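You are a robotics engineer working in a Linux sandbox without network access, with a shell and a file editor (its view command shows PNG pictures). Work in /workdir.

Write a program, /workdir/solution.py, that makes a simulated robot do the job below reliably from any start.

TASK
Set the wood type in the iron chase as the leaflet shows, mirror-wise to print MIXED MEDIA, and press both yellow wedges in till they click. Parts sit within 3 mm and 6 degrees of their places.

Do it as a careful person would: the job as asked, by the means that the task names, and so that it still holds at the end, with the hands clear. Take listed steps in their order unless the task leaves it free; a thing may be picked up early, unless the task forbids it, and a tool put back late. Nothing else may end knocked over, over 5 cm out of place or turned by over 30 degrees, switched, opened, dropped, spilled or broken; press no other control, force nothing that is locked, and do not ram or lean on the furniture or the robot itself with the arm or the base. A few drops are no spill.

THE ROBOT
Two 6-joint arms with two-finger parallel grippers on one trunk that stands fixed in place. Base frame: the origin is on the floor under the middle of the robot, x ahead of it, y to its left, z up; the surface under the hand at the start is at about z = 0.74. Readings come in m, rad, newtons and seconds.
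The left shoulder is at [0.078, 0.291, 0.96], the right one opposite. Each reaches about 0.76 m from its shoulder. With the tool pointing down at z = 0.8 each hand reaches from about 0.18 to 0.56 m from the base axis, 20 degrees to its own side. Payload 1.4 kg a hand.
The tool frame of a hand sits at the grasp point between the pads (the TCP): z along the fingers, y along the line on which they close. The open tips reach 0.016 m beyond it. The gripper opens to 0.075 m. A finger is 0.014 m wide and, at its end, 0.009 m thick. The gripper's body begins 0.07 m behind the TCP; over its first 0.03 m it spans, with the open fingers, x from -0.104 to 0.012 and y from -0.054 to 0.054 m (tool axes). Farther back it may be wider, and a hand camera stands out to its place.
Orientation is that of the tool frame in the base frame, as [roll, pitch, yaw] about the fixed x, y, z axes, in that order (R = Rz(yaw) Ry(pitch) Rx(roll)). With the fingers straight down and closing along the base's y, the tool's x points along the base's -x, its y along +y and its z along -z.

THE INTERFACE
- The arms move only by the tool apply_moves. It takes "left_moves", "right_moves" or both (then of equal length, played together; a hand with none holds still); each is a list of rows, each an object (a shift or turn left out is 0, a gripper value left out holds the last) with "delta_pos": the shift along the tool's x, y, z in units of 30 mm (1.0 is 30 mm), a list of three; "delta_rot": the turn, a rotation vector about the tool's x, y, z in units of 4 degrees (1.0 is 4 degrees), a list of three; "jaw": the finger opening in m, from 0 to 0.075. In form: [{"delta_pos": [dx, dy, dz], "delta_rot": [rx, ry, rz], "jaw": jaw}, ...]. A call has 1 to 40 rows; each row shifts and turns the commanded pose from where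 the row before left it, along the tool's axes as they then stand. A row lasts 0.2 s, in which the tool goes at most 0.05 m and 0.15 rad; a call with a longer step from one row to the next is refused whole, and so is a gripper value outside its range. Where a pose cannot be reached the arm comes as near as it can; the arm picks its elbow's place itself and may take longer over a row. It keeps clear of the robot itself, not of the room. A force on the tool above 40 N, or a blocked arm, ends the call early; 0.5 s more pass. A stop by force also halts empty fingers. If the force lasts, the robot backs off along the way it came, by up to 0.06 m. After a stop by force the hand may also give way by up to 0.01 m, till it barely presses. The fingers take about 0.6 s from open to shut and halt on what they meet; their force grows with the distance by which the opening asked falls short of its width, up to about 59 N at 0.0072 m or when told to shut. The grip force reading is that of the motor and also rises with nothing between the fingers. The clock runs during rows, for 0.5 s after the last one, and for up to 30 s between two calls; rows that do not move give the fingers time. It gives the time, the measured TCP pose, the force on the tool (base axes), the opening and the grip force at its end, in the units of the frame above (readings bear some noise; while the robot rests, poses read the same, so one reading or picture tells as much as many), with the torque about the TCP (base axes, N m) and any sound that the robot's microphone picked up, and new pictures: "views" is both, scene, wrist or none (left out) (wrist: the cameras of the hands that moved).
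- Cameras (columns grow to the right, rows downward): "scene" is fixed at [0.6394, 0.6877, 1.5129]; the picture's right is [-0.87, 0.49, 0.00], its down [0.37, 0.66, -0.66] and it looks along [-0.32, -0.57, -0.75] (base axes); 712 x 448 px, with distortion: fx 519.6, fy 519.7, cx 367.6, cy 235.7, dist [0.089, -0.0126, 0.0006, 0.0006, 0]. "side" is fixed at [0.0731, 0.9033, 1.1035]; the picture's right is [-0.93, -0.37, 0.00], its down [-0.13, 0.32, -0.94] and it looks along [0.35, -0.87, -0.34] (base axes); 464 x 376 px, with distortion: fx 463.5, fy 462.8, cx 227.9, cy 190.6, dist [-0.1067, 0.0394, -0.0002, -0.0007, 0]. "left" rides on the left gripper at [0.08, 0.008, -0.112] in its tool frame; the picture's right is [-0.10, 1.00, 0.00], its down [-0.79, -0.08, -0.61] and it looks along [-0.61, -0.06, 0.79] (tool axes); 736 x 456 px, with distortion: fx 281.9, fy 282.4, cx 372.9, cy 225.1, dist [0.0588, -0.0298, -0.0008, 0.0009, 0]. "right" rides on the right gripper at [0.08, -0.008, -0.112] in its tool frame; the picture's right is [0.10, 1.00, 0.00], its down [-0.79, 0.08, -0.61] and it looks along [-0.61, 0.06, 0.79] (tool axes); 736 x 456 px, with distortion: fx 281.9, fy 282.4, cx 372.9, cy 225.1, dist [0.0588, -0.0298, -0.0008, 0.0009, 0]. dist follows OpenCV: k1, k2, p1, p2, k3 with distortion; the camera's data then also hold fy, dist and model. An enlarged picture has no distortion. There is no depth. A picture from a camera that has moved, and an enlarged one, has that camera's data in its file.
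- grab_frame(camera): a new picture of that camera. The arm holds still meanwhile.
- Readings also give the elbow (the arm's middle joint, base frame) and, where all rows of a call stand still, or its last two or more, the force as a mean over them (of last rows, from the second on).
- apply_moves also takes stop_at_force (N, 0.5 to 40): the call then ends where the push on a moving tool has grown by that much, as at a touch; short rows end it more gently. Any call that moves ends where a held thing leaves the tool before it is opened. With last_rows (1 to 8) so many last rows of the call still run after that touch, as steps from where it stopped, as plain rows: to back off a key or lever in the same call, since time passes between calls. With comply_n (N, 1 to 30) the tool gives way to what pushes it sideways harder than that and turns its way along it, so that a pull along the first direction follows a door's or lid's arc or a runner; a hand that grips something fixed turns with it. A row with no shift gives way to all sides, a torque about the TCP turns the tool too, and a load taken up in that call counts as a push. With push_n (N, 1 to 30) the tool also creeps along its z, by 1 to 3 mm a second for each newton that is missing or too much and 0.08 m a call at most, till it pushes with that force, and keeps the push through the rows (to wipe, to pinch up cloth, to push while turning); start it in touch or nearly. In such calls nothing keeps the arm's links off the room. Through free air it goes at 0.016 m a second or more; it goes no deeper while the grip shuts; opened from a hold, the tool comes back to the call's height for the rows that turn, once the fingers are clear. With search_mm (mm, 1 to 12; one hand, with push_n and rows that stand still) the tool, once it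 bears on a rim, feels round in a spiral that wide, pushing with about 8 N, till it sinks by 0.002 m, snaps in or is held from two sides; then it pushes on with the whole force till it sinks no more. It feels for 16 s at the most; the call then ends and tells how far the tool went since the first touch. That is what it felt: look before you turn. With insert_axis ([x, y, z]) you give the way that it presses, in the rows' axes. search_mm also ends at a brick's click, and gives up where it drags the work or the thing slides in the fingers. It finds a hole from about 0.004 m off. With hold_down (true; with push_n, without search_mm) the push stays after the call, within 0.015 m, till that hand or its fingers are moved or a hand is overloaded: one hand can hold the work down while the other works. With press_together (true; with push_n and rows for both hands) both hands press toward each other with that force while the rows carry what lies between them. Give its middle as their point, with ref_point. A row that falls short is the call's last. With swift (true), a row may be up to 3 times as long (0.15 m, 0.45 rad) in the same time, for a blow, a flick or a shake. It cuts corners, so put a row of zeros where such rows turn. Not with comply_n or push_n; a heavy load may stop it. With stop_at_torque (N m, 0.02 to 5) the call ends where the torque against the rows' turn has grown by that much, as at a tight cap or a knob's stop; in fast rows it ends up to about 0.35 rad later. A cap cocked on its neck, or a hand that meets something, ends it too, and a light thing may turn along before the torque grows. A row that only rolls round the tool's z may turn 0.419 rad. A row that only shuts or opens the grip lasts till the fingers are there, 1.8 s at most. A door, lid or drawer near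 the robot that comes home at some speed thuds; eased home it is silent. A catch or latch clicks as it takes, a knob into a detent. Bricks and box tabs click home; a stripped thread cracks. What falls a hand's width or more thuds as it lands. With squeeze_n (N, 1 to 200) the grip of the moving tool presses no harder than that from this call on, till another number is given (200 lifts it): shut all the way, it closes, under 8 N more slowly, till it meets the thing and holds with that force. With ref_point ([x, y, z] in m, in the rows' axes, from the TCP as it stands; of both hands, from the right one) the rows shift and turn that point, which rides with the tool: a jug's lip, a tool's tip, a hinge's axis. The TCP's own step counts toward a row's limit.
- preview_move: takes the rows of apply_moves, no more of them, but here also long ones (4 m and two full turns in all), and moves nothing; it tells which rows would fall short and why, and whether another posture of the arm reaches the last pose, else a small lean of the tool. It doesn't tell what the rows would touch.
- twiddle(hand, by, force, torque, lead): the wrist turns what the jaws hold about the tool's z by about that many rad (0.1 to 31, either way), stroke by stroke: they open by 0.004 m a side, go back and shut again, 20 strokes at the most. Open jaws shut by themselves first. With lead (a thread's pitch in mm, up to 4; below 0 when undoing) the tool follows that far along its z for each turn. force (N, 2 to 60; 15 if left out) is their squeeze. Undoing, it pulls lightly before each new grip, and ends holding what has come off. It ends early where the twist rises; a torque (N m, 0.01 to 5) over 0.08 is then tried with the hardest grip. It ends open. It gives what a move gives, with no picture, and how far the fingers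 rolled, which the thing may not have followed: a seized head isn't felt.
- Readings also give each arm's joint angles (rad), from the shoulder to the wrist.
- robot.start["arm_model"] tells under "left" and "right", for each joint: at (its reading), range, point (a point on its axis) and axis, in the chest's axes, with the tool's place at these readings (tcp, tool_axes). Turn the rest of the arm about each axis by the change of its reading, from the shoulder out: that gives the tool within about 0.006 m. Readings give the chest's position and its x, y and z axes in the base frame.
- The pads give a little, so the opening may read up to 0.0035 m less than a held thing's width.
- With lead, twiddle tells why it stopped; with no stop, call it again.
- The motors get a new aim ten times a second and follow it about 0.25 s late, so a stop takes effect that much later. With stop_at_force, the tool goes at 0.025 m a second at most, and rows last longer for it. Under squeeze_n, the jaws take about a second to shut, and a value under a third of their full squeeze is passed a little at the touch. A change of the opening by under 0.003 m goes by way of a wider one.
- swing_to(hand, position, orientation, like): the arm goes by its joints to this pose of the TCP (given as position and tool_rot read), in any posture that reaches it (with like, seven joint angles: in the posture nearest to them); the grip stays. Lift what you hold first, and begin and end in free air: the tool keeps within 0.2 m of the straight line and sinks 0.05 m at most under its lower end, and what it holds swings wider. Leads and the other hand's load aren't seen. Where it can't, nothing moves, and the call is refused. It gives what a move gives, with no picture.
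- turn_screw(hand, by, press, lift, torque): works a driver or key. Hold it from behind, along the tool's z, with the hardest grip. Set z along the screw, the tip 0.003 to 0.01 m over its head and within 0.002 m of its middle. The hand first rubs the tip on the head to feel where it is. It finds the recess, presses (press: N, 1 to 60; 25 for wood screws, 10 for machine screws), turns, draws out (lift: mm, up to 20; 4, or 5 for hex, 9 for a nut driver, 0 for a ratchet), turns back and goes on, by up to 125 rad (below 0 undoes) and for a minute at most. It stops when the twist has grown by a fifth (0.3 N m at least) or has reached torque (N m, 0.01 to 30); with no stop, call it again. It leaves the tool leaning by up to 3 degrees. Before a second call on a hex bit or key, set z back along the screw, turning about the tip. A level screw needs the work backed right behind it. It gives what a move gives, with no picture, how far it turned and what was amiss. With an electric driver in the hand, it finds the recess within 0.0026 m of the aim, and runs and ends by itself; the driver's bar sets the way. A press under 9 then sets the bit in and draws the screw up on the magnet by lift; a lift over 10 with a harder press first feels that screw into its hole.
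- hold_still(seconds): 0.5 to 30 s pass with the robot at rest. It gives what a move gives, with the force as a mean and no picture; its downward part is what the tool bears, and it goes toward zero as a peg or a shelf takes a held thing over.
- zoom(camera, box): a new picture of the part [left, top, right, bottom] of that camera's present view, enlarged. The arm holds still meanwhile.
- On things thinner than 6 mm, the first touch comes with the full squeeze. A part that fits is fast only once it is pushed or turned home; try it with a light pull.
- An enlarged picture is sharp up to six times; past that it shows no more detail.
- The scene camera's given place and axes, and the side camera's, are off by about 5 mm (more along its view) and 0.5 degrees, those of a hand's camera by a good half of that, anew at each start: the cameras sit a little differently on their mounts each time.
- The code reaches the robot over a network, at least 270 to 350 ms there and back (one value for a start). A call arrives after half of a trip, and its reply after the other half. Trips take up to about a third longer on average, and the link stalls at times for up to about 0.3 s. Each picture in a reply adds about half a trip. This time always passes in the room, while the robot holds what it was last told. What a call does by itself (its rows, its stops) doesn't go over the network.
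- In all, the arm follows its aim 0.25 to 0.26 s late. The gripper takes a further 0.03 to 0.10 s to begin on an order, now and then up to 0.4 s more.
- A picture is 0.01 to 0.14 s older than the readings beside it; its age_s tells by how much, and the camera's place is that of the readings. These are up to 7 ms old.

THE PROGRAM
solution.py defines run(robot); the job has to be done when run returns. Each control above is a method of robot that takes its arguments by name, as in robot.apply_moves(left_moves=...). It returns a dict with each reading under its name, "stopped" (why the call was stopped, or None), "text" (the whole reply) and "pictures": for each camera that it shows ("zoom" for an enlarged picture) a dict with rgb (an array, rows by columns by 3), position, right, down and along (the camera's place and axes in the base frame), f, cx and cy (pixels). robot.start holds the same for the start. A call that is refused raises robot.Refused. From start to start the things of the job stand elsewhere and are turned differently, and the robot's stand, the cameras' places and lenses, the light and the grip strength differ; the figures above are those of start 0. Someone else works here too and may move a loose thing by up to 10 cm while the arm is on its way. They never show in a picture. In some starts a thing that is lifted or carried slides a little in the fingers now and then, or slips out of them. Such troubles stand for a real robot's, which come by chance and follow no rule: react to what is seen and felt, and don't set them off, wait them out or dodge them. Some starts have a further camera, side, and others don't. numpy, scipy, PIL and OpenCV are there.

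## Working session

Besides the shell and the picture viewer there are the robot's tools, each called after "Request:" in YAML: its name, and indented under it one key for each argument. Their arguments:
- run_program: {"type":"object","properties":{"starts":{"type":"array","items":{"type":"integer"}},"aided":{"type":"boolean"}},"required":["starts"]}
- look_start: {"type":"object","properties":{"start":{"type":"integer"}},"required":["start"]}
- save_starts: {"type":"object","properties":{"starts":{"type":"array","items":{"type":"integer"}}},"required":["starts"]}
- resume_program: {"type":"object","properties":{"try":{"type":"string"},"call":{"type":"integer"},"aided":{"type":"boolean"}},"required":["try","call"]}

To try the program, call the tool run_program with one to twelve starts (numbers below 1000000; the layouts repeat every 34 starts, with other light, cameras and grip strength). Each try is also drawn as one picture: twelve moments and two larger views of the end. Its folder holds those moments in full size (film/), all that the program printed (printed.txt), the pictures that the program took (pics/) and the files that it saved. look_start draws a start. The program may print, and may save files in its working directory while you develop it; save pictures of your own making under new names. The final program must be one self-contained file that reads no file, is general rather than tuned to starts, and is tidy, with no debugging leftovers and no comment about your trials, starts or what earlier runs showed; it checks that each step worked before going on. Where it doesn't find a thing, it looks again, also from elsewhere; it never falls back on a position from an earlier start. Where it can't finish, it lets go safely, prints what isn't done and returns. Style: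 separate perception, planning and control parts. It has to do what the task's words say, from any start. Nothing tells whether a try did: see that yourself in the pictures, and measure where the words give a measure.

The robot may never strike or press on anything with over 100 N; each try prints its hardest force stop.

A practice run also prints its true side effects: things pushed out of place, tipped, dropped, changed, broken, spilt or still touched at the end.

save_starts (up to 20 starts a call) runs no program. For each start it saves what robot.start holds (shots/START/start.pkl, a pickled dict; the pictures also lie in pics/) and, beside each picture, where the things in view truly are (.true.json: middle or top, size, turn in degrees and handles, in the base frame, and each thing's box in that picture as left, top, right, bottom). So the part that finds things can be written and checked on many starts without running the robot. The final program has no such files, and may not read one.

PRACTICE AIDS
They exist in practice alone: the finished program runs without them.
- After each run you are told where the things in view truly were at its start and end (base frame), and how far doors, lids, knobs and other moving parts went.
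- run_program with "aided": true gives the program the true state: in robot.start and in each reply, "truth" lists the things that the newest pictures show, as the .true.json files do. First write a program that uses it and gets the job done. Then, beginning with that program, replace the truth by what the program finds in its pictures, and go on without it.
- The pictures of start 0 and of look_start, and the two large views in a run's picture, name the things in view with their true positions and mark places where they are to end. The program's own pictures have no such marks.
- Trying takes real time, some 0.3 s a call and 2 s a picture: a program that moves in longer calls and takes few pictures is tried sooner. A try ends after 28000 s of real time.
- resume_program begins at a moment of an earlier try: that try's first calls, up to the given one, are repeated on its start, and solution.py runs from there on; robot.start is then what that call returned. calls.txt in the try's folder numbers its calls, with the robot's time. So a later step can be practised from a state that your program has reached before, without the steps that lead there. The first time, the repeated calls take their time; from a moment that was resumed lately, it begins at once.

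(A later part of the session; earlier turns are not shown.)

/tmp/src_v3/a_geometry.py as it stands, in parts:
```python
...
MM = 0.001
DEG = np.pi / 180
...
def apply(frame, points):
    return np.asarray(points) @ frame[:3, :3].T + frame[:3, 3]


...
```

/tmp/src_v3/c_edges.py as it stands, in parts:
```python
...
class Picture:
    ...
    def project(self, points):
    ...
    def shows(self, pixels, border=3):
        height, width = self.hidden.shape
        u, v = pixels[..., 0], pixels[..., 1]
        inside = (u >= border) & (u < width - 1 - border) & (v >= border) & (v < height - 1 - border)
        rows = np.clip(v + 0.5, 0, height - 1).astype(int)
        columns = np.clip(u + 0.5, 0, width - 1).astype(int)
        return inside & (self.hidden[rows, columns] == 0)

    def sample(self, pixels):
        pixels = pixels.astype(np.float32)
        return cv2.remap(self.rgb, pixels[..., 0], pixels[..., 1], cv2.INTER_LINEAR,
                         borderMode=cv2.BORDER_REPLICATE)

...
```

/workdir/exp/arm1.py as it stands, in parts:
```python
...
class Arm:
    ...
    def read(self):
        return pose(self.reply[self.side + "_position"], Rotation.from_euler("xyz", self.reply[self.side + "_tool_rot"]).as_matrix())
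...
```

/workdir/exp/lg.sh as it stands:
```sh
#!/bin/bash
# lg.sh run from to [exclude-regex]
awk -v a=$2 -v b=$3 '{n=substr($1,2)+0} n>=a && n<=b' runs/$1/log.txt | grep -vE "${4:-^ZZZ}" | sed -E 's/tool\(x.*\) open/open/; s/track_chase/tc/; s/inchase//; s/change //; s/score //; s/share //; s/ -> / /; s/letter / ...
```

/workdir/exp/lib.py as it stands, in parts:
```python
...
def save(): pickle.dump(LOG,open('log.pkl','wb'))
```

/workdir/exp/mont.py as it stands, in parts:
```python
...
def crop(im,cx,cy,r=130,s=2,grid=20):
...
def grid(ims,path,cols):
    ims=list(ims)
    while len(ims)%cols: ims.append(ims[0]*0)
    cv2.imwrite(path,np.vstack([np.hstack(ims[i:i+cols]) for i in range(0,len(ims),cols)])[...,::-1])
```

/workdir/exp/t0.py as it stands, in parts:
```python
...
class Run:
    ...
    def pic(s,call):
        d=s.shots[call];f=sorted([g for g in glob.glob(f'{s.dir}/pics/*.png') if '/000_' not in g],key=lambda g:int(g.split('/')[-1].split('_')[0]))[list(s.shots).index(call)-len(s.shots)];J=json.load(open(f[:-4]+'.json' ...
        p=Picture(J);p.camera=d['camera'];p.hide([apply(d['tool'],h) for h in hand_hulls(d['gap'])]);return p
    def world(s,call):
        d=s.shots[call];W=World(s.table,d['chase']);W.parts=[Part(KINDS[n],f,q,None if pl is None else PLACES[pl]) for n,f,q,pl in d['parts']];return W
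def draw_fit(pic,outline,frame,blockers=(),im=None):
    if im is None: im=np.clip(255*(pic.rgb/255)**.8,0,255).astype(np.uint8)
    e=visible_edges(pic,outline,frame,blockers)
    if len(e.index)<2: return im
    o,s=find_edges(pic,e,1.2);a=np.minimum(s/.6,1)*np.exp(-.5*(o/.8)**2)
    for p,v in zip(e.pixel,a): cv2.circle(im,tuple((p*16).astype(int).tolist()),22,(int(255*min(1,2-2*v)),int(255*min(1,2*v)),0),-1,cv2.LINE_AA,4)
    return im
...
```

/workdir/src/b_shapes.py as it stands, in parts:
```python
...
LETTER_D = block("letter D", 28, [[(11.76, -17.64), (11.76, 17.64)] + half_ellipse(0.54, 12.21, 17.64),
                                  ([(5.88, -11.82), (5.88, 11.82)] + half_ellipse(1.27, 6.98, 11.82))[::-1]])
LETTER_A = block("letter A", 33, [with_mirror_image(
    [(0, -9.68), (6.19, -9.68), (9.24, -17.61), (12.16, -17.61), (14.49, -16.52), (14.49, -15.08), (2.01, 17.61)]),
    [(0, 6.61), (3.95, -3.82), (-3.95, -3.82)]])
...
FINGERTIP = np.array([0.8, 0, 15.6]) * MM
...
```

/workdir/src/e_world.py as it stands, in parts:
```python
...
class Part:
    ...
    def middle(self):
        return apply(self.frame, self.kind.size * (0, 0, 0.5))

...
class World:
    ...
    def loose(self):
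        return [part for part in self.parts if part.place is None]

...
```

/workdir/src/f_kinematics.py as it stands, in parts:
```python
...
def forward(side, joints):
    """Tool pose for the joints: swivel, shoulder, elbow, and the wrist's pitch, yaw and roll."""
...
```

```bash
cd /workdir; W=170 exp/lg.sh 020_start8 355 400 'move' | head -120
```

```text
#356 fit_held 0.86 0.84 [-1.8 0.3 1.3 -0.2 -0.6 -0.2]
#356 set_in (-34.1 -27.9 5.0 | 0.0 0 y0.0)
#357 line_up
#358 fit_held 0.71 0.83 [-2.7 0.1 2.7 -0.3 -1.9 -0.2]
#358 fit_chase 0.82 0.28
#358 tc True [-3.5 -2.2 1.9 -0.8 0.6 -0.3] I (-36.2 -34.3 48.4 | 9.0 -1.3 y-179.9) TRUE(-39.0 -32.0 44.5 | tilt 9 y180)
#361 settle [-0.8 0.5 -1.2 0.1 0 0.1]
#364 fit_held 0.92 0.68 [1.1 0 -1.9 0 2.5 -0 ]
#364 fit_chase 0.79 0.34
#364 tc True [0.5 0.2 -0.5 0.2 -0.2 -0.1] I (-33.3 -29.4 11.1 | 0.2 0.5 y-179.5) TRUE(-35.0 -30.0 9.5 | tilt 1 y-179)
#364 let_go
#367 fit_chase 0.86 0.50
#367 tc True [-0.8 1.2 1.6 0.1 0.1 -0.1]
#367 ms SET E 0.92 0.88 [0.5 -0 -1.2 0.7 -1.8 0.1]
#367 ms SET E 0.84 0.85 [-1 0.5 -0.9 1.5 -0.2 -0.4]
#367 ms SET red diamond 0.87 0.82 [2.2 0.5 2.2 -1.6 -3.3 0.1]
#367 ms SET X 0.89 0.50 [-0.7 0.4 -1.1 0.9 -0.5 -0 ]
#367 ms SET I 0.92 0.83 [0.7 -0.3 -4.3 -0.2 0.3 -0.8]
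#367 ms SET D 0.88 0.87 [-0 0.3 -1.4 1.2 0.4 0.2]
#367 ms SET D 0.81 0.85 [-1.3 0.4 -1 1.2 0.3 -0.2]
#367 inspect I (-33.9 -29.2 6.8 | 0.0 0.7 y179.7) TRUE(-35.0 -30.0 5.5 | tilt 0 y180) place [-34.1 -27.9]
#367 advance ==== 12 A cpu 265
#367 take A
#370 ms A 0.51 1.00 [-1.8 -0.4 -0 -0.4 0.3 -0.3]
#370 ms A 0.51 1.00 [-1.8 -0.4 -0 -0.4 0.3 -0.3]
#370 forget A (-77.5 -133.4 -6.9 | -0.3 1.3 y78.8) TRUE(-82.0 -131.0 -5.5 | tilt 0 y78)
#370 forget A (-77.5 -133.4 -6.9 | -0.3 1.3 y78.8) TRUE(-82.0 -131.0 -5.5 | tilt 0 y78)
#370 !! Setback the A is not where it was
#370 advance ==== 12 A cpu 272
#370 search
#370 look_at [214.6 176.5]
#372 fit_chase 0.95 0.42
#372 tc True [4.5 -1.9 -3.3 -0.4 -0.4 0.4]
#372 ms SET I 0.88 0.93 [1.1 -0.1 -1.3 -0 0 -0.1]
#372 ms SET blue star 0.84 0.77 [1.2 2.9 1 1.2 -0.9 0.1]
#372 ms SET D 0.93 0.39 [0.3 0.6 -0.6 0.3 -0.1 0.3]
#372 ms SET A 0.23 0.96 [3.7 3.9 5.5 -2.8 -0.2 -0.7]
#372 look_at [296.3 90.2]
#374 fit_chase 0.92 0.65
#374 tc True [-0.6 0.2 0.9 -0.2 -0.1 0 ]
#374 ms SET E 0.83 0.96 [-0.1 0.2 -0.4 -0.2 1 -0.2]
#374 ms SET E 0.87 0.93 [0.8 1.1 -0.7 -0.1 0.4 0.5]
#374 ms SET red diamond 0.92 0.54 [1.2 -1.2 0.5 -1.3 -1.6 0.1]
#374 ms SET X 0.89 0.93 [-0.3 -0.4 1 -0.2 2.9 0.6]
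#374 ms SET I 0.93 0.82 [0.8 0.5 -0.7 0.4 0.1 0.1]
#374 ms SET blue star 0.86 0.81 [-0 1.6 0.9 0.8 -0.7 0.1]
#374 ms SET M 0.94 0.88 [-0.3 -0.7 -0.4 0.4 0.3 0 ]
#374 ms SET I 0.92 0.80 [0.2 -0.6 -0.4 -0.8 -0.5 0.2]
#374 ms SET D 0.87 0.95 [-0.3 0.2 -0.4 0.1 1 -0.2]
#374 ms SET D 0.94 0.85 [1.1 0.7 -0.2 0.3 -0.7 0.5]
#374 ms SET A 0.11 0.76 [3.6 10.3 2.8 -0.5 0.1 0.1]
#374 identify A 0.95 0.80 (213.8 177.2 740.2 | 0.3 1.7 y-13.5)
#374 admit A 0.95 0.80 (213.8 177.2 740.2 | 0.3 1.7 y-13.5) ADDED
#374 advance ==== 12 A cpu 292
#374 take A
#376 ms A 0.62 1.00 [-0.4 -0.3 -0.8 -0.7 -0.6 0.1]
#376 identify A 0.62 1.00 (213.3 177.0 739.6 | -0.5 1.1 y-13.4)
#376 ms A 0.62 1.00 [-0.4 -0.3 -0.8 -0.7 -0.6 0.1]
#377 settle [0 0.8 -0.6 0 0.2 0.1]
#378 ms A 0.22 0.96 [14.2 -9.2 -0.4 2.1 0.5 -8.2]
#378 forget A (-82.7 -132.1 -5.4 | -0.3 0.9 y78.5) TRUE(-82.0 -131.0 -5.5 | tilt 0 y78)
#378 forget A (-82.7 -132.1 -5.4 | -0.3 0.9 y78.5) TRUE(-82.0 -131.0 -5.5 | tilt 0 y78)
#380 !! Setback the A is not where it was
#380 advance ==== 12 A cpu 296
#380 search
#380 look_at [213.6 177.1]
#382 fit_chase 0.95 0.44
#382 tc True [0.2 -0.3 -1.3 -0.1 0.1 -0 ]
#382 ms SET I 0.83 0.94 [0.3 -0.1 0.1 -0.6 -0.1 -0.1]
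#382 ms SET blue star 0.85 0.78 [1.1 3.1 1 1.4 -0.8 -0.1]
#382 ms SET D 0.92 0.48 [0.3 0.7 -0.5 0.6 -0 0.4]
#382 ms SET A 0.23 0.95 [4.1 4.6 5.2 -2.5 -0.7 -1.6]
#382 identify A 0.68 0.12 (381.0 102.4 749.4 | -1.4 -0.2 y-74.2)
#382 identify A 0.67 0.15 (311.5 38.8 748.7 | 1.8 -0.1 y107.5)
#382 look_at [296.3 90.2]
#384 fit_chase 0.92 0.65
#384 tc True [0.3 -0.1 1.2 0 -0.1 0 ]
#384 ms SET E 0.84 0.95 [-0.2 0.3 -0.5 -0.1 1.1 -0.3]
#384 ms SET E 0.86 0.93 [0.8 1.2 -0.8 -0.1 0.4 0.5]
#384 ms SET red diamond 0.91 0.50 [1.2 -1.1 0.4 -1.2 -1.4 0.2]
#384 ms SET X 0.87 0.90 [0.5 0.6 -0.1 0.1 1 0.1]
#384 ms SET I 0.93 0.81 [-0 0 -0.1 0.1 0.2 0 ]
#384 ms SET blue star 0.86 0.82 [-0.1 1.5 0.9 0.7 -0.7 0 ]
#384 ms SET M 0.93 0.88 [-0.4 -0.7 -0.4 0.4 0.2 0.1]
#384 ms SET I 0.92 0.80 [0.2 -0.5 -0.4 -1 -0.4 0.2]
#384 ms SET D 0.86 0.95 [-0.4 0.1 -0.3 -0 1.2 -0.2]
#384 ms SET D 0.94 0.85 [1 0.9 -0.5 0.4 -0.7 0.4]
#384 ms SET A 0.09 0.76 [4.3 7.4 0.4 -0.3 0.5 -0.2]
#384 identify A 0.62 0.48 (367.8 19.8 749.1 | 1.8 0.8 y66.7)
#384 identify A 0.96 0.79 (213.6 176.7 740.1 | 0.2 1.5 y-13.5)
#384 admit A 0.96 0.79 (213.6 176.7 740.1 | 0.2 1.5 y-13.5) ADDED
#384 advance ==== 12 A cpu 318
#384 take A
#386 ms A 0.60 1.00 [-0.4 0.1 -0.6 -0.4 -0.1 0.1]
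#386 ms A 0.60 1.00 [-0.4 0.1 -0.6 -0.4 -0.1 0.1]
#386 forget A (-82.9 -131.6 -4.7 | 0.3 1.2 y78.4) TRUE(-82.0 -131.0 -5.5 | tilt 0 y78)
#386 forget A (-82.9 -131.6 -4.7 | 0.3 1.2 y78.4) TRUE(-82.0 -131.0 -5.5 | tilt 0 y78)
#386 !! Setback the A is not where it was
#386 advance ==== 12 A cpu 324
#386 search
#386 look_at [213.8 176.6]
#388 fit_chase 0.96 0.44
#388 tc True [-0.1 0.2 -1.3 -0.1 0.1 -0 ]
#388 ms SET I 0.85 0.93 [0.1 -1.5 -1.1 -1.1 -0.4 -0 ]
#388 ms SET blue star 0.85 0.77 [1.1 3.1 1.1 1.5 -0.8 -0 ]
#388 ms SET D 0.91 0.44 [0.3 0.6 -0.4 0.6 -0.1 0.4]
#388 ms SET A 0.21 1.00 [-17.2 12.3 -2.1 -0.5 0.6 0.3]
#388 identify A 0.65 0.38 (364.6 102.8 747.3 | -1.5 1.3 y16.5)
#388 look_at [296.3 90.2]
#390 fit_chase 0.92 0.66
#390 tc True [-0.3 0.2 1.2 0.1 -0.1 0 ]
#390 ms SET E 0.85 0.95 [-0.1 0.3 -0.6 -0.1 0.9 -0.3]
#390 ms SET E 0.87 0.93 [0.8 0.8 -0.3 -0.2 0.3 0.5]
#390 ms SET red diamond 0.90 0.46 [1.1 -1.1 0.4 -1.3 -1.2 0.2]
#390 ms SET X 0.87 0.93 [-0.2 -0.3 0.8 -0.2 2.7 0.6]
#390 ms SET I 0.92 0.82 [0.1 -0.4 -0.5 -0.3 -0 -0.1]
#390 ms SET blue star 0.85 0.82 [-0.1 1.6 0.9 0.7 -0.7 0 ]
#390 ms SET M 0.94 0.88 [-0.4 -0.7 -0.4 0.5 0.3 0.1]
#390 ms SET I 0.92 0.80 [0.1 -0.5 -0.5 -0.7 -0.4 0.1]
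#390 ms SET D 0.86 0.95 [-0.4 0.1 -0.3 -0 1.2 -0.2]
```

```bash
cd /workdir; export OMP_NUM_THREADS=1 OPENBLAS_NUM_THREADS=1; cat exp/mont.py; cat > /tmp/a1.py <<'E'
exec(open('/workdir/exp/t0.py').read())
R=Run('020_start8');ims=[]
for c in (370,372,376,378):
    p=R.pic(c);W=R.world(376);A=[q for q in W.parts if q.kind is LETTER_A][0]
    ims.append(draw_fit(p,LETTER_A.outline,A.frame))
h=np.vstack([np.hstack(ims[:2]),np.hstack(ims[2:])]);Image.fromarray(h).save('/workdir/pics/a.png');print(h.shape)
E
rm -f pics/a.png; python3 /tmp/a1.py
```

```text
import cv2,numpy as np
def mont(ims,path,cols=4,w=490,rot=False,labels=None):
    out=[]
    for i,im in enumerate(ims):
        h=int(w*456/736);im=cv2.resize(im,(w,h),interpolation=cv2.INTER_AREA)
        if rot: im=np.ascontiguousarray(im[::-1,::-1])
        cv2.putText(im,str(labels[i] if labels else i),(3,16),0,0.55,(255,255,0),2)
        out.append(im)
    while len(out)%cols: out.append(out[0]*0)
    cv2.imwrite(path,np.vstack([np.hstack(out[i:i+cols]) for i in range(0,len(out),cols)])[...,::-1])
def crop(im,cx,cy,r=130,s=2,grid=20):
    x0,y0=int(cx-r),int(cy-r)
    M=np.array([[s,0,-x0*s+(s-1)/2],[0,s,-y0*s+(s-1)/2]],float)
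    o=cv2.warpAffine(im,M,(2*r*s,2*r*s),flags=cv2.INTER_CUBIC)
    for x in range(-(-x0//grid)*grid,x0+2*r,grid):
        cv2.line(o,((x-x0)*s,0),((x-x0)*s,6),(255,255,255),1)
        if x%(2*grid)==0: cv2.putText(o,str(x),((x-x0)*s-12,18),0,0.4,(255,255,255),1)
    for y in range(-(-y0//grid)*grid,y0+2*r,grid):
        cv2.line(o,(0,(y-y0)*s),(6,(y-y0)*s),(255,255,255),1)
        if y%(2*grid)==0: cv2.putText(o,str(y),(8,(y-y0)*s+4),0,0.4,(255,255,255),1)
    return o
def grid(ims,path,cols):
    ims=list(ims)
    while len(ims)%cols: ims.append(ims[0]*0)
    cv2.imwrite(path,np.vstack([np.hstack(ims[i:i+cols]) for i in range(0,len(ims),cols)])[...,::-1])
(908, 1472, 3)
```

View /workdir/pics/a.png

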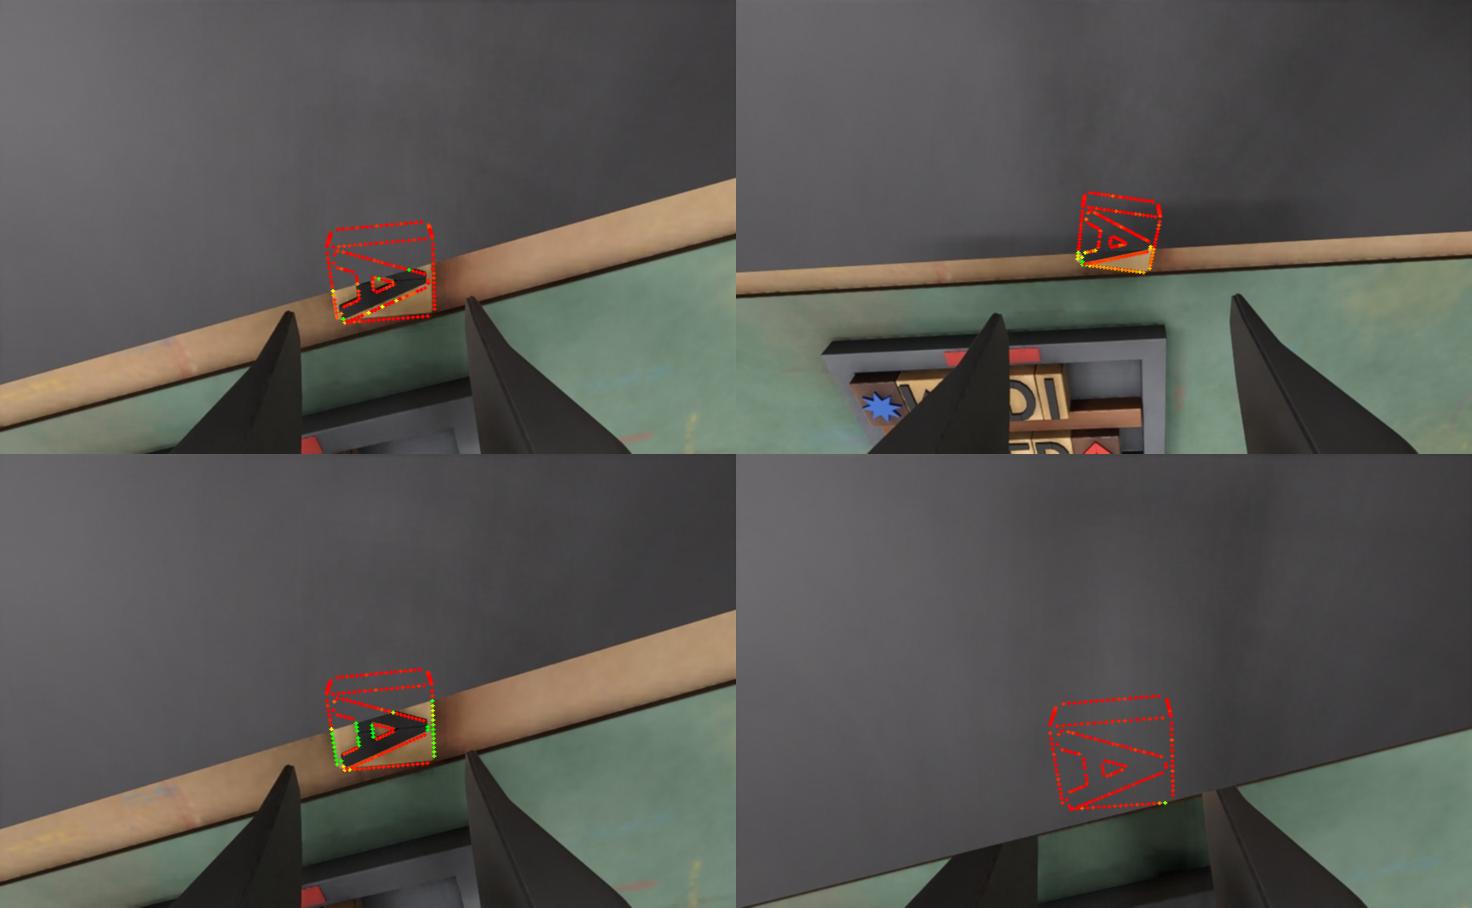

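```bash
cd /workdir; export OMP_NUM_THREADS=1 OPENBLAS_NUM_THREADS=1; cat exp/sub.py; cat > /tmp/a2.py <<'E'
exec(open('/workdir/exp/t0.py').read())
# where is the platform's top front edge?  triangulate from grey/non-grey boundary in several pictures
rows=[]
for name in ('020_start8','020_start7','019_start1','019_start10','019_start17'):
    R=Run(name);pl=[]
    for c,d in R.shots.items():
        cam=d['camera']
        if cam[0,3]<0.17 and c>20 and len(pl)<14:
            p=R.pic(c)
            ys=cam[1,3]+np.linspace(-.05,.05,21);P=np.c_[np.full(21,.166),ys,np.full(21,.862)]
            px=p.project(P);ok=p.shows(px,30)&((P-cam[:3,3])@cam[:3,2]>.02)
            if ok.sum()<5: continue
            xs=np.arange(-12,12,.25)*MM;best=[]
            for q in P[ok]:
                line=p.project(q+np.outer(xs,X));col=p.sample(line[None])[0];sat=(col.max(1)-col.min(1))/(col.mean(1)+10)
                i=np.argmax(sat>.15)
                if i>0: best.append(xs[i])
            if len(best)>3: pl.append((c,round(cam[0,3]*1e3),round(cam[2,3]*1e3),round(np.median(best)*1e3,1)))
    print(name,pl)
E
python3 /tmp/a2.py
```

```text
def sub(p,*pairs):
    p='/workdir/'+(p if '/' in p else 'src/'+p);s=open(p).read()
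    for a,b in zip(pairs[::2],pairs[1::2]):
        assert s.count(a)==1,(p,a,s.count(a));s=s.replace(a,b)
    open(p,'w').write(s)
def cut(p,a,b,new):
    p='/workdir/'+(p if '/' in p else 'src/'+p);s=open(p).read();assert s.count(a)==1,(a,s.count(a));i=s.index(a);j=s.index(b,i+1) if b else len(s)
    open(p,'w').write(s[:i]+new+s[j:])
020_start8 [(133, 152, 935, np.float64(-1.0)), (135, 157, 912, np.float64(2.0)), (139, 157, 940, np.float64(0.1)), (282, 154, 927, np.float64(0.8)), (284, 147, 896, np.float64(-1.0)), (288, 127, 987, np.float64(1.0)), (299, 154, 931, np.float64(4.0)), (301, 156, 907, np.float64(5.4)), (305, 160, 937, np.float64(5.0)), (370, 149, 930, np.float64(8.1)), (372, 114, 991, np.float64(7.8)), (376, 151, 932, np.float64(9.0)), (378, 150, 903, np.float64(8.0)), (382, 115, 993, np.float64(8.0))]
020_start7 []
019_start1 []
019_start10 []
019_start17 []
```

```bash
cd /workdir; W=190 exp/lg.sh 020_start7 150 215 'move|ms SET|fit_chase|tc True' | head -120; cat exp/drop.py
```

```text
#150 let_go
#153 ms D 0.92 0.98 [-2 -0.6 1.2 0.4 -0.5 1.4]
#153 advance ==== 4 D cpu 154
#153 take D
#155 ms blue star 0.84 1.00 [-5.8 -0.7 1 -0.3 0.5 -0 ]
#155 ms D 0.88 1.00 [6.1 -0.4 1.8 0.1 -1.2 1.3]
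#155 ms wedge 0.93 0.80 [0.6 -5.3 -1 -0 -1.1 -0 ]
#155 ms D 0.86 1.00 [0.1 -4.8 0.1 0 -0.1 0.2]
#155 identify D 0.86 1.00 (549.3 228.7 747.2 | 0.3 -0.6 y-70.9)
#155 ms D 0.86 1.00 [0.1 -4.8 0.1 0 -0.1 0.2]
#156 settle [1.4 -0.1 1 -0.1 -0 -0 ]
#157 ms D 0.88 1.00 [1.6 -1.6 -0.3 -0.3 0.2 -0.6]
#162 settle [11.2 0.2 6.7 0.1 -2.3 0.1]
#164 !! Setback the fingers do not get around the D
#164 advance ==== 4 D cpu 159
#164 take D
#166 ms blue star 0.85 1.00 [0.1 -1.7 1.6 -0 0.5 -0.1]
#166 ms D 0.81 1.00 [-0.6 1.3 1.1 -0 1 -0.3]
#166 ms wedge 0.88 0.93 [0.4 0.1 2.5 -0.1 0.1 0 ]
#166 ms D 0.95 1.00 [-1.3 6.2 1.1 0 -0.1 0.2]
#166 identify D 0.95 1.00 (553.8 229.8 748.1 | 0.3 -0.5 y-70.9)
#166 ms D 0.95 1.00 [-1.3 6.2 1.1 0 -0.1 0.2]
#167 settle [1 -0.1 1.9 0.2 -0.4 0 ]
#168 ms D 0.93 1.00 [-0.4 0.3 -0.2 0.1 0 -0 ]
#170 settle [-0.8 -1 -0 -0 0.3 -0.1]
#173 fit_held 0.80 0.88 [1.1 -0.1 -0.2 -0.6 0.3 0.1]
#173 set_in (-27.6 30.1 5.0 | 0.0 0 y0.0)
#173 DROP tip D
#178 forget D (22.4 135.4 47.1 | -0.3 -0.3 y-67.7) TRUE(21.1 140.8 42.5 | tilt 1 y-67)
#179 !! Setback the D has slipped from the fingers
#179 advance ==== 4 D cpu 164
#179 search
#179 look_at [547.1 235.7]
#181 tc True [1.9 -4.5 0.4 -0 -0.4 -0.4]
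#181 ms SET X 0.87 0.84 [0.3 -0.6 -0.3 0.2 -0.2 0 ]
#181 ms SET E 0.65 0.95 [-0.1 -0 0.1 0.3 -0.1 0.2]
#181 ms SET M 0.89 0.72 [0.3 -1 -0.1 0.2 -0.2 0.1]
#181 ms SET I 0.81 0.80 [-0.8 1.6 -0.9 -0.1 -0.1 0.2]
#181 ms SET D 0.21 0.92 [-4.2 6.7 -0.3 -0.5 0.3 -0.2]
#181 ms SET D 0.31 0.15 [-5.9 -18.7 2.3 0.7 -0.1 -0.2]
#181 ms bar 0.89 0.70 [-0 -0.4 -1.6 0.8 1 0 ]
#181 ms blue star 0.86 1.00 [1.2 -0.5 -1.1 0.7 0.6 -0.2]
#181 ms D 0.87 1.00 [-1.1 -0.3 -1.9 -0.6 -0.3 -0.3]
#181 ms wedge 0.93 1.00 [0.2 2 -2.7 -0.2 0.4 -1 ]
#181 identify D 0.62 0.47 (577.5 113.2 748.4 | -13.9 8.1 y-18.0)
#181 identify_fallen D 0.91 1.00 (565.0 193.3 760.4 | -0.7 -89.3 y174.3) z[0.4 -0.9 0 ]
#181 admit D 0.91 1.00 (565.0 193.3 760.4 | -0.7 -89.3 y174.3) ADDED
#181 advance ==== 4 D cpu 178
#181 take D
#183 tc True [1.4 1.1 -0.7 0.2 -0.7 0 ]
#183 ms blue star 0.92 0.87 [1 -0.6 -0 -0.4 0.2 0 ]
#183 ms D 0.85 0.52 [-1.7 -0.6 -0.7 -0.5 -0.3 -0.6]
#183 ms wedge 0.99 0.56 [1.5 1.8 0.2 0.2 -0.3 0.5]
#183 ms D 0.98 1.00 [0.8 -0.5 -0.1 -0.4 -0.2 0.8]
#183 identify_fallen D 0.98 1.00 (573.2 174.2 760.9 | 1.5 -88.4 y-145.4) z[-0.4 0.9 0 ]
#183 ms D 0.98 1.00 [0.8 -0.5 -0.1 -0.4 -0.2 0.8]
#185 settle [0.6 0.8 -0.8 0.2 0.2 -0 ]
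#186 tc True [0.5 0.1 -1.3 0 -0.4 -0 ]
#186 ms D 0.99 1.00 [-0.7 -0 -0.2 0.2 -0.3 0.2]
#189 settle [-0.8 0.5 -2.1 0.2 0.5 -0.1]
#192 fit_held 0.00 0.63 [0.4 0 -0.6 -0.3 0.5 0.1]
#192 put_down
#194 fit_held 0.00 0.63 [0.4 0.2 -0.7 -0.4 0.4 -0.6]
#196 let_go
#199 ms D 0.96 1.00 [1.5 -0.1 -0.3 0.8 -0.7 1.6]
#199 advance ==== 4 D cpu 187
#199 take D
#201 ms bar 0.94 0.54 [6.5 2 -0.1 -0.4 -0.3 -0 ]
#201 ms blue star 0.83 0.84 [-0.7 -3.3 0.3 -0.2 -0.4 -0 ]
#201 ms D 0.40 0.97 [0.3 0.9 -3.5 0.2 -1.1 -1.6]
#201 identify_fallen D 0.77 0.91 (571.7 231.3 761.5 | 0.0 89.8 y11.9) z[-1 -0.3 -0 ]
#201 ms D 0.77 0.91 [-0 -0.1 0.1 -0.2 0 -0.1]
#201 !! Setback the D lies otherwise than thought
#201 advance ==== 4 D cpu 192
#201 take D
#203 ms bar 0.94 0.52 [0.4 0.6 0.1 0.4 0.1 0 ]
#203 ms blue star 0.86 0.81 [0.5 -0.1 0.1 0.1 -0 -0 ]
#203 ms D 0.82 0.95 [-0 -0.4 -0.3 0 -0.1 -0.1]
#203 identify_fallen D 0.82 0.95 (571.9 231.8 761.5 | 0 89.8 y25.3) z[-1 -0.3 -0 ]
#203 ms D 0.82 0.95 [-0 -0.4 -0.3 0 -0.1 -0.1]
#204 settle [-1.3 0.9 -1.3 -0.1 0.2 0.1]
#205 ms D 0.59 0.77 [0.7 -0.8 -1.2 2.4 0.1 0.8]
#205 forget D (39.6 143.1 17.8 | -0.3 89.2 y174.7) TRUE(28.1 140.1 2.5 | tilt 90 y26)
#205 forget D (39.6 143.1 17.8 | -0.3 89.2 y174.7) TRUE(28.1 140.1 2.5 | tilt 90 y26)
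#207 !! Setback the D is not where it was
#207 advance ==== 4 D cpu 198
#207 search
#207 look_at [561.8 228.7]
#209 tc True [-1 -0.3 1.8 -0.5 0.8 0.3]
#209 ms SET X 0.89 0.85 [0.3 -0.1 0 -0.1 0 -0.2]
#209 ms SET E 0.81 0.95 [0.3 -0.6 -0.7 -0.3 0.7 -0.3]
#209 ms SET M 0.88 0.79 [0.5 -0.2 -0.3 -0.1 -0 -0.1]
#209 ms SET I 0.86 0.81 [-0.5 0.2 -0.6 -0 -0.3 -0.1]
#209 ms SET D 0.24 0.92 [0.2 6.7 0.6 -0.2 0.7 -0 ]
#209 ms SET D 0.28 0.15 [-0.1 -19.2 2.9 0.9 -0.1 -0.2]
#209 ms bar 0.98 0.66 [-6.5 -1.5 -0.6 -0.3 0.2 0.1]
#209 ms blue star 0.82 1.00 [0.5 3.5 -0.8 0.8 -0.2 0.3]
#209 ms D 0.88 1.00 [-1 -0 -1.4 0 -0.2 0.6]
#209 ms wedge 0.98 1.00 [-0.5 -0 -0.8 0.3 -0 0.6]
#209 identify D 0.69 0.31 (584.7 112.6 745.3 | 5.4 -2.7 y171.9)
#209 identify_fallen D 0.86 1.00 (569.7 233.3 760.8 | 0 89.8 y-173.3) z[-1 -0.3 0 ]
#209 admit D 0.86 1.00 (569.7 233.3 760.8 | 0 89.8 y-173.3) ADDED
#209 advance ==== 4 D cpu 211
#209 take D
#211 ms bar 0.92 0.53 [5.5 0.7 0.8 -0.1 -0.5 -0.5]
#211 ms blue star 0.85 0.82 [-0.5 -0.1 0.2 -0.1 0 0.1]
#211 ms D 0.79 0.96 [-1.1 2.7 -1.5 0.2 0.4 0 ]
#211 identify_fallen D 0.79 0.96 (572.0 231.2 761.8 | 0.1 89.8 y-25.8) z[-1 -0.3 -0 ]
#211 ms D 0.79 0.96 [-1.1 2.7 -1.5 0.2 0.4 0 ]
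#212 settle [-1.3 0.5 -1.4 0.1 0.7 -0.1]
#213 ms D 0.61 0.80 [0.7 1.1 -0.3 2.8 0.2 0.7]
#213 forget D (41.2 142.5 18.1 | -0.3 89.6 y82.0) TRUE(28.1 140.1 2.5 | tilt 90 y26)
#213 forget D (41.2 142.5 18.1 | -0.3 89.6 y82.0) TRUE(28.1 140.1 2.5 | tilt 90 y26)
#215 !! Setback the D is not where it was
#215 advance ==== 4 D cpu 219
#215 search
#215 look_at [561.9 228.1]
# ---- development only: lets parts fall on purpose, to exercise the recovery ----
import sys
_DR = dict(rng=None, left=5, mode=None)
_o_take = Typesetter.take
def _take(s, plan):
    if _DR['rng'] is None: _DR['rng'] = np.random.default_rng(int(abs(plan.arm.robot.start['left_position'][0]) * 1e4) + _SALT)
    _DR['mode'] = None
    _o_take(s, plan)
    if _DR['left'] and _DR['rng'].random() < .27:
        _DR['mode'] = _DR['rng'].choice(_MODES); _DR['left'] -= 1
Typesetter.take = _take
_o_send2 = Arm.send
def _send2(arm, aims, jaw=None):
    ts, mode = _S['ts'], _DR['mode']
    if not (mode and ts.load and sys._getframe(2).f_code.co_name == 'travel'): return _o_send(arm, aims, jaw) if 0 else _o_send2(arm, aims, jaw)
    _DR['mode'] = None; log('DROP', mode, ts.load.part.kind.name)
    n = max(1, int(len(aims) * dict(lift=0, tip=0, mid=.5, late=.85, over=1)[mode]))
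    _o_send2(arm, aims[:n]); here = arm.aim
    if mode == 'tip':
        ways = [raised(about(here[:3, 3], turn(here[:3, 1], a * DEG)) @ here, .03) for a in (-55, 55, -45, 45)]
        ways = [w for w in ways if np.isfinite(strain(arm, w[None], .05, ts.world, ts.world.obstacles(ts.load.part), .3)[0])]
        if ways: _o_send2(arm, [raised(here, .03), ways[0]])
    _o_send2(arm, [arm.aim] * 2, ts.load.width + .02); _o_send2(arm, [arm.aim] * 3, ts.load.width - SQUEEZE)
    if mode == 'tip': _o_send2(arm, [raised(here, .03)])
    arm.aim = arm.read
    return False
Arm.send = _send2
_SALT, _MODES = 0, ['lift', 'mid', 'late', 'over', 'over', 'tip']
```

```bash
cd /workdir; export OMP_NUM_THREADS=1 OPENBLAS_NUM_THREADS=1; W=190 exp/lg.sh 020_start7 153 170 'ms |identify' ; cat > /tmp/a3.py <<'E'
exec(open('/workdir/exp/t0.py').read())
R=Run('020_start7');ims=[];L=list(R.shots)
cs=(155,157,166,168,183,186,192,194,199,201,203,205)
for c in cs:
    p=R.pic(c);nx=L[L.index(c)+1];W=R.world(nx if c not in(168,186,205) else c);d=R.shots[c]
    A=min([q for q in W.parts if q.kind is LETTER_D],key=lambda q:np.linalg.norm(q.middle()-apply(d['tool'],FINGERTIP)))
    im=draw_fit(p,LETTER_D.outline,A.frame);u,v=p.project(A.middle());ims.append(crop(im,u,v,90,2,1000))
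    cv2.putText(ims[-1],str(c),(5,40),0,.7,(255,255,0),2)
grid(ims,'/workdir/pics/a.png',4)
E
rm -f pics/a.png; python3 /tmp/a3.py
```

```text
#153 ms D 0.92 0.98 [-2 -0.6 1.2 0.4 -0.5 1.4]
#153 advance ==== 4 D cpu 154
#153 plan_move D left cost 0.1 pitch +10 open 56 (553.9 230.3 747.2 | 0.3 -0.5 y-71.1) DIRECT
#153 take D
#154 move l 17 gap 55.5 F [-9.3, -0.1, -0.2]
#155 ms blue star 0.84 1.00 [-5.8 -0.7 1 -0.3 0.5 -0 ]
#155 ms D 0.88 1.00 [6.1 -0.4 1.8 0.1 -1.2 1.3]
#155 ms wedge 0.93 0.80 [0.6 -5.3 -1 -0 -1.1 -0 ]
#155 ms D 0.86 1.00 [0.1 -4.8 0.1 0 -0.1 0.2]
#155 ms D 0.86 1.00 [0.1 -4.8 0.1 0 -0.1 0.2]
#156 move l 6 gap 55.5 F [0.7, 0.5, 1.0]
#156 settle [1.4 -0.1 1 -0.1 -0 -0 ]
#157 ms D 0.88 1.00 [1.6 -1.6 -0.3 -0.3 0.2 -0.6]
#158 move l 5 gap 55.5 F [-3.4, 1.3, 5.8]
#159 move l 3 gap 55.5 F [1.2, -0.6, 4.0]
#160 move l 4 gap 55.2 F [-0.4, 1.5, 3.8]
#161 move l 4 gap 55.3 F [2.0, 1.4, 3.5]
#162 move l 4 gap 55.3 F [0.4, 1.6, 3.2]
#162 settle [11.2 0.2 6.7 0.1 -2.3 0.1]
#163 move l 3 gap 55.7 F [-1.1, -1.4, 0.5]
#164 move l 4 gap 55.7 F [-2.2, -0.1, -2.3]
#164 !! Setback the fingers do not get around the D
#164 advance ==== 4 D cpu 159
#164 plan_move D left cost 1.4 pitch +30 open 49 (548.3 226.6 746.9 | 0.1 -0.4 y-71.5) DIRECT
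#164 take D
#165 move l 7 gap 48.5 F [6.2, 0.0, -0.6]
#166 ms blue star 0.85 1.00 [0.1 -1.7 1.6 -0 0.5 -0.1]
#166 ms D 0.81 1.00 [-0.6 1.3 1.1 -0 1 -0.3]
#166 ms wedge 0.88 0.93 [0.4 0.1 2.5 -0.1 0.1 0 ]
#166 ms D 0.95 1.00 [-1.3 6.2 1.1 0 -0.1 0.2]
#166 ms D 0.95 1.00 [-1.3 6.2 1.1 0 -0.1 0.2]
#167 move l 4 gap 48.5 F [-8.2, -0.7, 1.0]
#167 settle [1 -0.1 1.9 0.2 -0.4 0 ]
#168 ms D 0.93 1.00 [-0.4 0.3 -0.2 0.1 0 -0 ]
#169 move l 5 gap 48.5 F [-0.9, -0.7, 1.0]
#170 move l 2 gap 48.5 F [0.8, 0.3, 0.4]
#170 settle [-0.8 -1 -0 -0 0.3 -0.1]
```

View /workdir/pics/a.png

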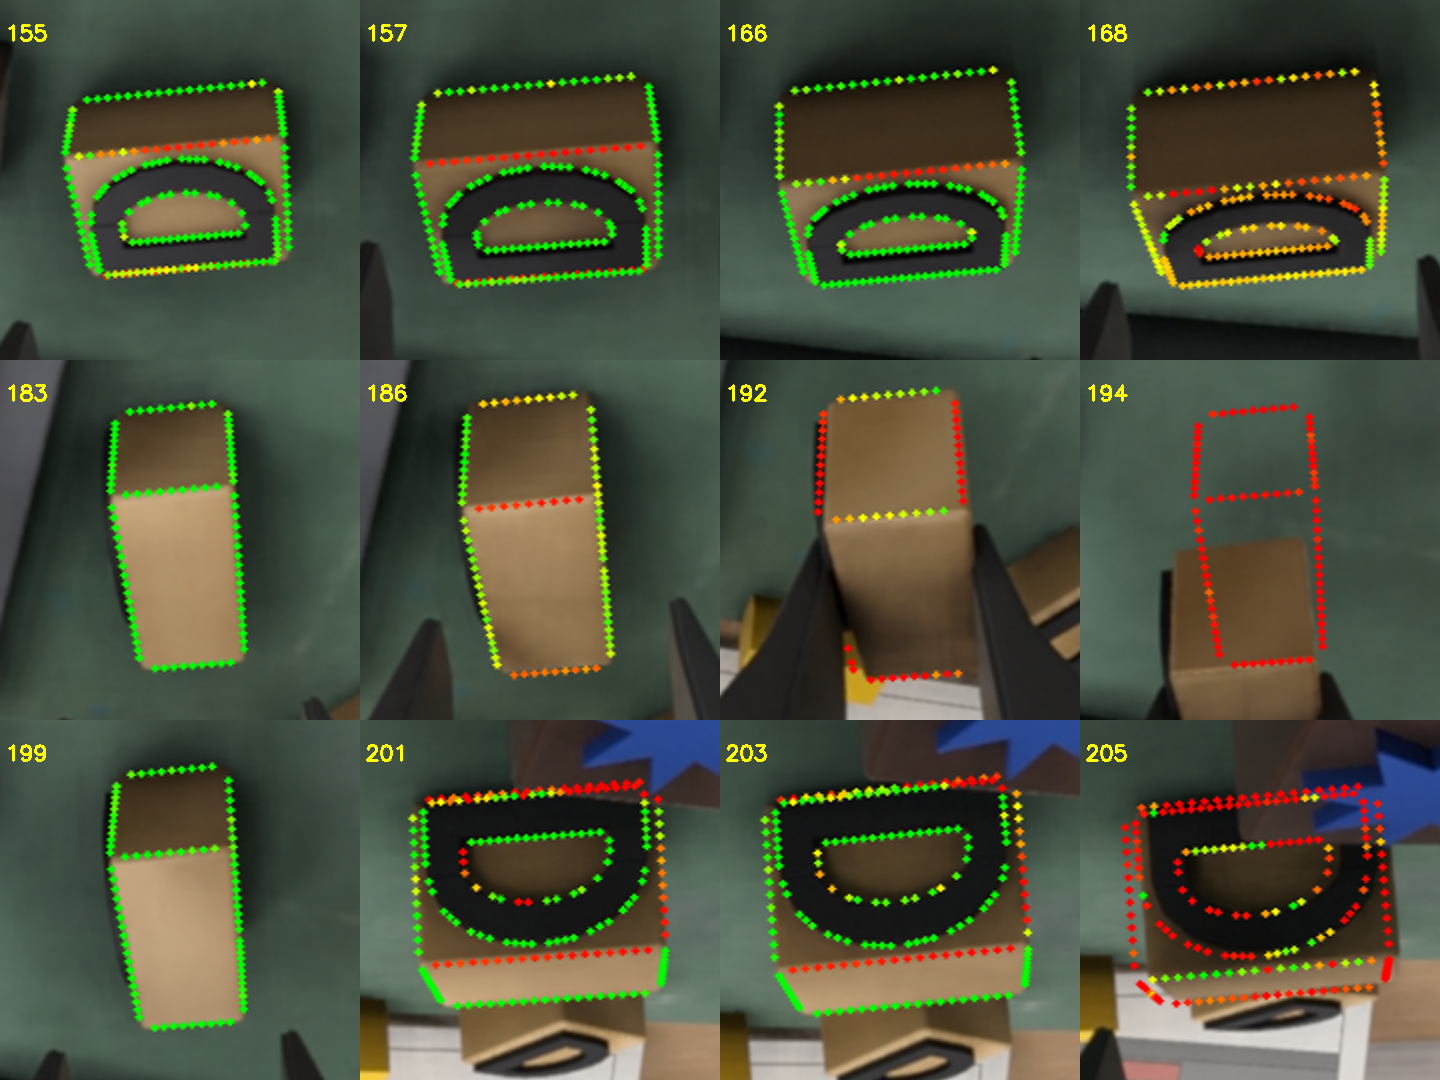

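```bash
cd /workdir; export OMP_NUM_THREADS=1 OPENBLAS_NUM_THREADS=1; cat /tmp/j1.py; python3 /tmp/j1.py 020_start7 154 170; cat /tmp/ss.py
```

```text
exec(open('/workdir/exp/t0.py').read())
np.set_printoptions(precision=2,suppress=True,linewidth=200)
def load(run): return pickle.load(open(f'/workdir/runs/{run}/sends.pkl','rb'))
if __name__=='__main__':
    S=load(sys.argv[1]);lo,hi=map(int,sys.argv[2:4])
    for s in S:
        if lo<=s['call']<=hi:
            print(s['call'],s['side'][0],s['by'][:6],len(s['aims']),'q',(s['after'][1:4]/DEG).round(),'mv',((s['after']-s['before'])/DEG)[:4],'lag',((s['aims'][-1]-s['after'])/DEG)[:4],'sag',(s['state'][1:4,0]/DEG),'f',s['state'][1:4,1]/DEG)
import glob,re,numpy as np
rows=[]
for f in sorted(glob.glob('/workdir/runs/01[78]*/log.txt')):
    L=open(f).read().splitlines()
    for i,l in enumerate(L):
        if ' settle ->' in l:
            v=np.array(re.findall(r'-?\d+\.\d*',l.split('->')[1]),float);n=0
            while '. move' in L[i-1-n] and n<4: n+=1
            rows.append((n,np.linalg.norm(v[:3]),*v[:3]))
R=np.array(rows);print(len(R))
for n in range(1,5):
    r=R[R[:,0]==n];print(n,len(r),np.percentile(r[:,1],[50,90,100]).round(1))
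print(R[(R[:,1]>4.1)].round(1))Traceback (most recent call last):
  File "/tmp/j1.py", line 8, in <module>
    print(s['call'],s['side'][0],s['by'][:6],len(s['aims']),'q',(s['after'][1:4]/DEG).round(),'mv',((s['after']-s['before'])/DEG)[:4],'lag',((s['aims'][-1]-s['after'])/DEG)[:4],'sag',(s['state'][1:4,0]/DEG),'f',s['state'][1:4,1]/DEG)
                                                                                                                                                                                        ~~~~~~~~~~^^^^^^^
IndexError: too many indices for array: array is 1-dimensional, but 2 were indexed
```

```bash
cd /workdir; export OMP_NUM_THREADS=1 OPENBLAS_NUM_THREADS=1; cat > /tmp/j1.py <<'E'
exec(open('/workdir/exp/t0.py').read())
np.set_printoptions(precision=2,suppress=True,linewidth=200)
def load(run): return pickle.load(open(f'/workdir/runs/{run}/sends.pkl','rb'))
if __name__=='__main__':
    S=load(sys.argv[1]);lo,hi=map(int,sys.argv[2:4])
    for s in S:
        if lo<=s['call']<=hi:
            sd=s['side'];print(s['call'],sd[0],s['by'][:6],len(s['aims']),'q',(s['after']/DEG).round().astype(int),'mv',((s['after']-s['before'])/DEG).round(1),'lag',((s['aims'][-1]-s['after'])/DEG).round(1),'sag',(s['state'][:6]/DEG).round(1),'tip',(apply(forward(sd,s['after']),FINGERTIP)*1e3).round(1),'aim',(apply(forward(sd,s['aims'][-1]),FINGERTIP)*1e3).round())
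E
python3 /tmp/j1.py 020_start7 154 170; sed -i 's/01\[78\]\*/020*/' /tmp/ss.py; python3 /tmp/ss.py
```

```text
154 l follow 17 q [ -6  59  53  67 -12 -58] mv [  5.2  26.  -56.1  62.9 -30.3 -85.9] lag [ 0.4  0.1  0.1  0.  -0.6 -0.7] sag [ 0.2 -0.4  0.1  0.  -0.1 -0.2] tip [535.2 249.9 798. ] aim [535. 251. 797.]
156 l follow 6 q [ -6  59  58  61 -12 -58] mv [-0.2  0.8  4.3 -5.4 -0.1  0.2] lag [-0.1  0.   1.5 -0.9 -0.4  0.2] sag [ 0.2 -0.4  0.1  0.  -0.1 -0.2] tip [532.  247.7 772.9] aim [527. 246. 767.]
158 l follow 5 q [ -6  60  59  59 -12 -58] mv [-0.   1.1 -0.4 -0.6 -0.  -0.4] lag [-0.2  1.1  1.6 -1.6 -0.  -0.7] sag [ 0.2 -0.4  0.2  0.  -0.1 -0.2] tip [531.6 246.7 765.1] aim [526. 246. 750.]
159 l follow 3 q [ -7  60  60  57 -11 -58] mv [-0.1 -0.1  0.5 -2.3  0.7  0.1] lag [-0.2  1.4  1.3  0.4 -0.5 -0.4] sag [ 0.1 -0.2  0.3 -0.2 -0.1 -0.2] tip [539.7 247.  763.4] aim [526. 246. 748.]
160 l follow 4 q [ -7  60  60  57 -11 -58] mv [ 0.   0.1  0.  -0.3 -0.1 -0.2] lag [-0.1  1.4  1.5  1.8 -1.  -0.5] sag [ 0.1 -0.1  0.5 -0.1 -0.1 -0.2] tip [540.7 246.7 762.5] aim [519. 245. 746.]
161 l follow 4 q [ -7  60  60  56 -11 -58] mv [ 0.  -0.1  0.4 -0.6  0.   0. ] lag [-0.2  1.6  1.4  2.9 -1.2  0.2] sag [ 0.1  0.   0.7  0.2 -0.3 -0.2] tip [541.2 246.9 761.3] aim [513. 245. 744.]
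162 l follow 4 q [ -7  60  59  57 -11 -58] mv [-0.   0.6 -1.3  1.1 -0.   0.1] lag [-0.2  1.1  1.1  2.4 -1.5  0.1] sag [ 0.1  0.1  0.9  0.5 -0.4 -0.2] tip [541.4 246.6 761.6] aim [519. 243. 749.]
163 l set_ja 3 q [ -6  61  59  57 -11 -58] mv [ 0.1  0.  -0.2 -0.2  0.1 -0.1] lag [ 0.1 -0.4  0.4  0.2 -0.2 -0.1] sag [ 0.2 -0.4  0.2  0.  -0.1 -0.2] tip [543.3 247.5 762.2] aim [542. 248. 764.]
164 l follow 4 q [ -6  58  54  64 -11 -58] mv [ 0.1 -2.1 -4.9  7.2  0.   0.1] lag [ 0.1 -1.6 -0.3  0.6 -0.1 -0.3] sag [ 0.2 -0.4  0.2  0.  -0.1 -0.2] tip [544.  248.1 800.4] aim [547. 248. 815.]
165 l follow 7 q [  0  49  75  48 -30 -62] mv [  6.6  -9.9  21.4 -16.2 -19.1  -4.1] lag [ 0.4 -1.2  0.5  0.  -0.9 -0.9] sag [ 0.2 -0.4  0.2  0.  -0.1 -0.2] tip [530.5 244.4 797.3] aim [532. 245. 805.]
167 l follow 4 q [  1  51  75  45 -31 -63] mv [ 0.5  3.3 -0.9 -2.6 -0.3 -0.4] lag [ 0.5  0.6 -0.6  0.  -1.  -0.8] sag [ 0.2 -0.5  0.1  0.1 -0.4 -0.3] tip [536.7 247.2 776.1] aim [539. 248. 775.]
169 l follow 5 q [  1  53  76  42 -31 -63] mv [ 0.2  2.4 -0.1 -2.2 -0.4 -0.5] lag [ 0.4  0.4  0.1  0.1 -0.7 -0.5] sag [ 0.2 -0.4  0.2  0.2 -0.5 -0.4] tip [537.8 247.9 759.1] aim [536. 249. 756.]
170 l follow 2 q [  1  53  76  43 -31 -63] mv [-0.2  0.1 -0.1  0.7  0.1  0.3] lag [ 0.2  0.1  0.6  0.3 -0.   0.1] sag [ 0.2 -0.4  0.1  0.2 -0.4 -0.3] tip [534.6 246.6 758.3] aim [529. 248. 755.]
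103
1 74 [1.5 2.7 3.6]
2 18 [1.4 1.9 2. ]
3 8 [1.5 2.3 2.4]
4 3 [ 8.3 12.1 13.1]
[[ 4.  13.1 11.2  0.2  6.7]
 [ 4.   8.1  2.5 -2.6  7.3]
 [ 4.   8.3  3.2 -0.6  7.6]]
```

```bash
cd /workdir; export OMP_NUM_THREADS=1 OPENBLAS_NUM_THREADS=1; cat > /tmp/a4.py <<'E'
exec(open('/workdir/exp/t0.py').read())
R=Run('020_start7');ims=[]
for c in (155,157,166,168):
    p=R.pic(c);W=R.world(166 if c<160 else 168);im=None
    for q in W.loose():
        if np.linalg.norm(q.middle()[:2]-(.55,.23))<.1: im=draw_fit(p,q.kind.outline,q.frame,im=im)
    ims.append(im)
    print(c,[(t['name'][:18],(np.array(t['centre'])*1e3).round().tolist(),t['yaw']) for t in R.shots[c]['truth'] if np.linalg.norm(np.array(t['centre'][:2])-(.55,.23))<.08], apply(R.shots[c]['tool'],FINGERTIP)*1e3)
grid(ims,'/workdir/pics/a.png',2)
E
rm -f pics/a.png; python3 /tmp/a4.py
```

```text
155 [('letter d block', [614.0, 264.0, 758.0], -115.0), ('blue star block', [480.0, 243.0, 758.0], 91.0), ('letter d block', [536.0, 244.0, 758.0], -69.0)] [552.3 230.3 803.2]
157 [('letter d block', [614.0, 264.0, 758.0], -115.0), ('blue star block', [480.0, 243.0, 758.0], 91.0), ('letter d block', [536.0, 244.0, 758.0], -69.0)] [549.1 228.1 777.8]
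166 [('letter d block', [614.0, 264.0, 758.0], -115.0), ('blue star block', [481.0, 243.0, 758.0], 91.0), ('letter d block', [539.0, 245.0, 758.0], -69.0)] [547.1 227.1 802. ]
168 [('letter d block', [614.0, 264.0, 758.0], -115.0), ('blue star block', [481.0, 243.0, 758.0], 91.0), ('letter d block', [539.0, 245.0, 758.0], -69.0)] [553.5 230.  781.1]
```

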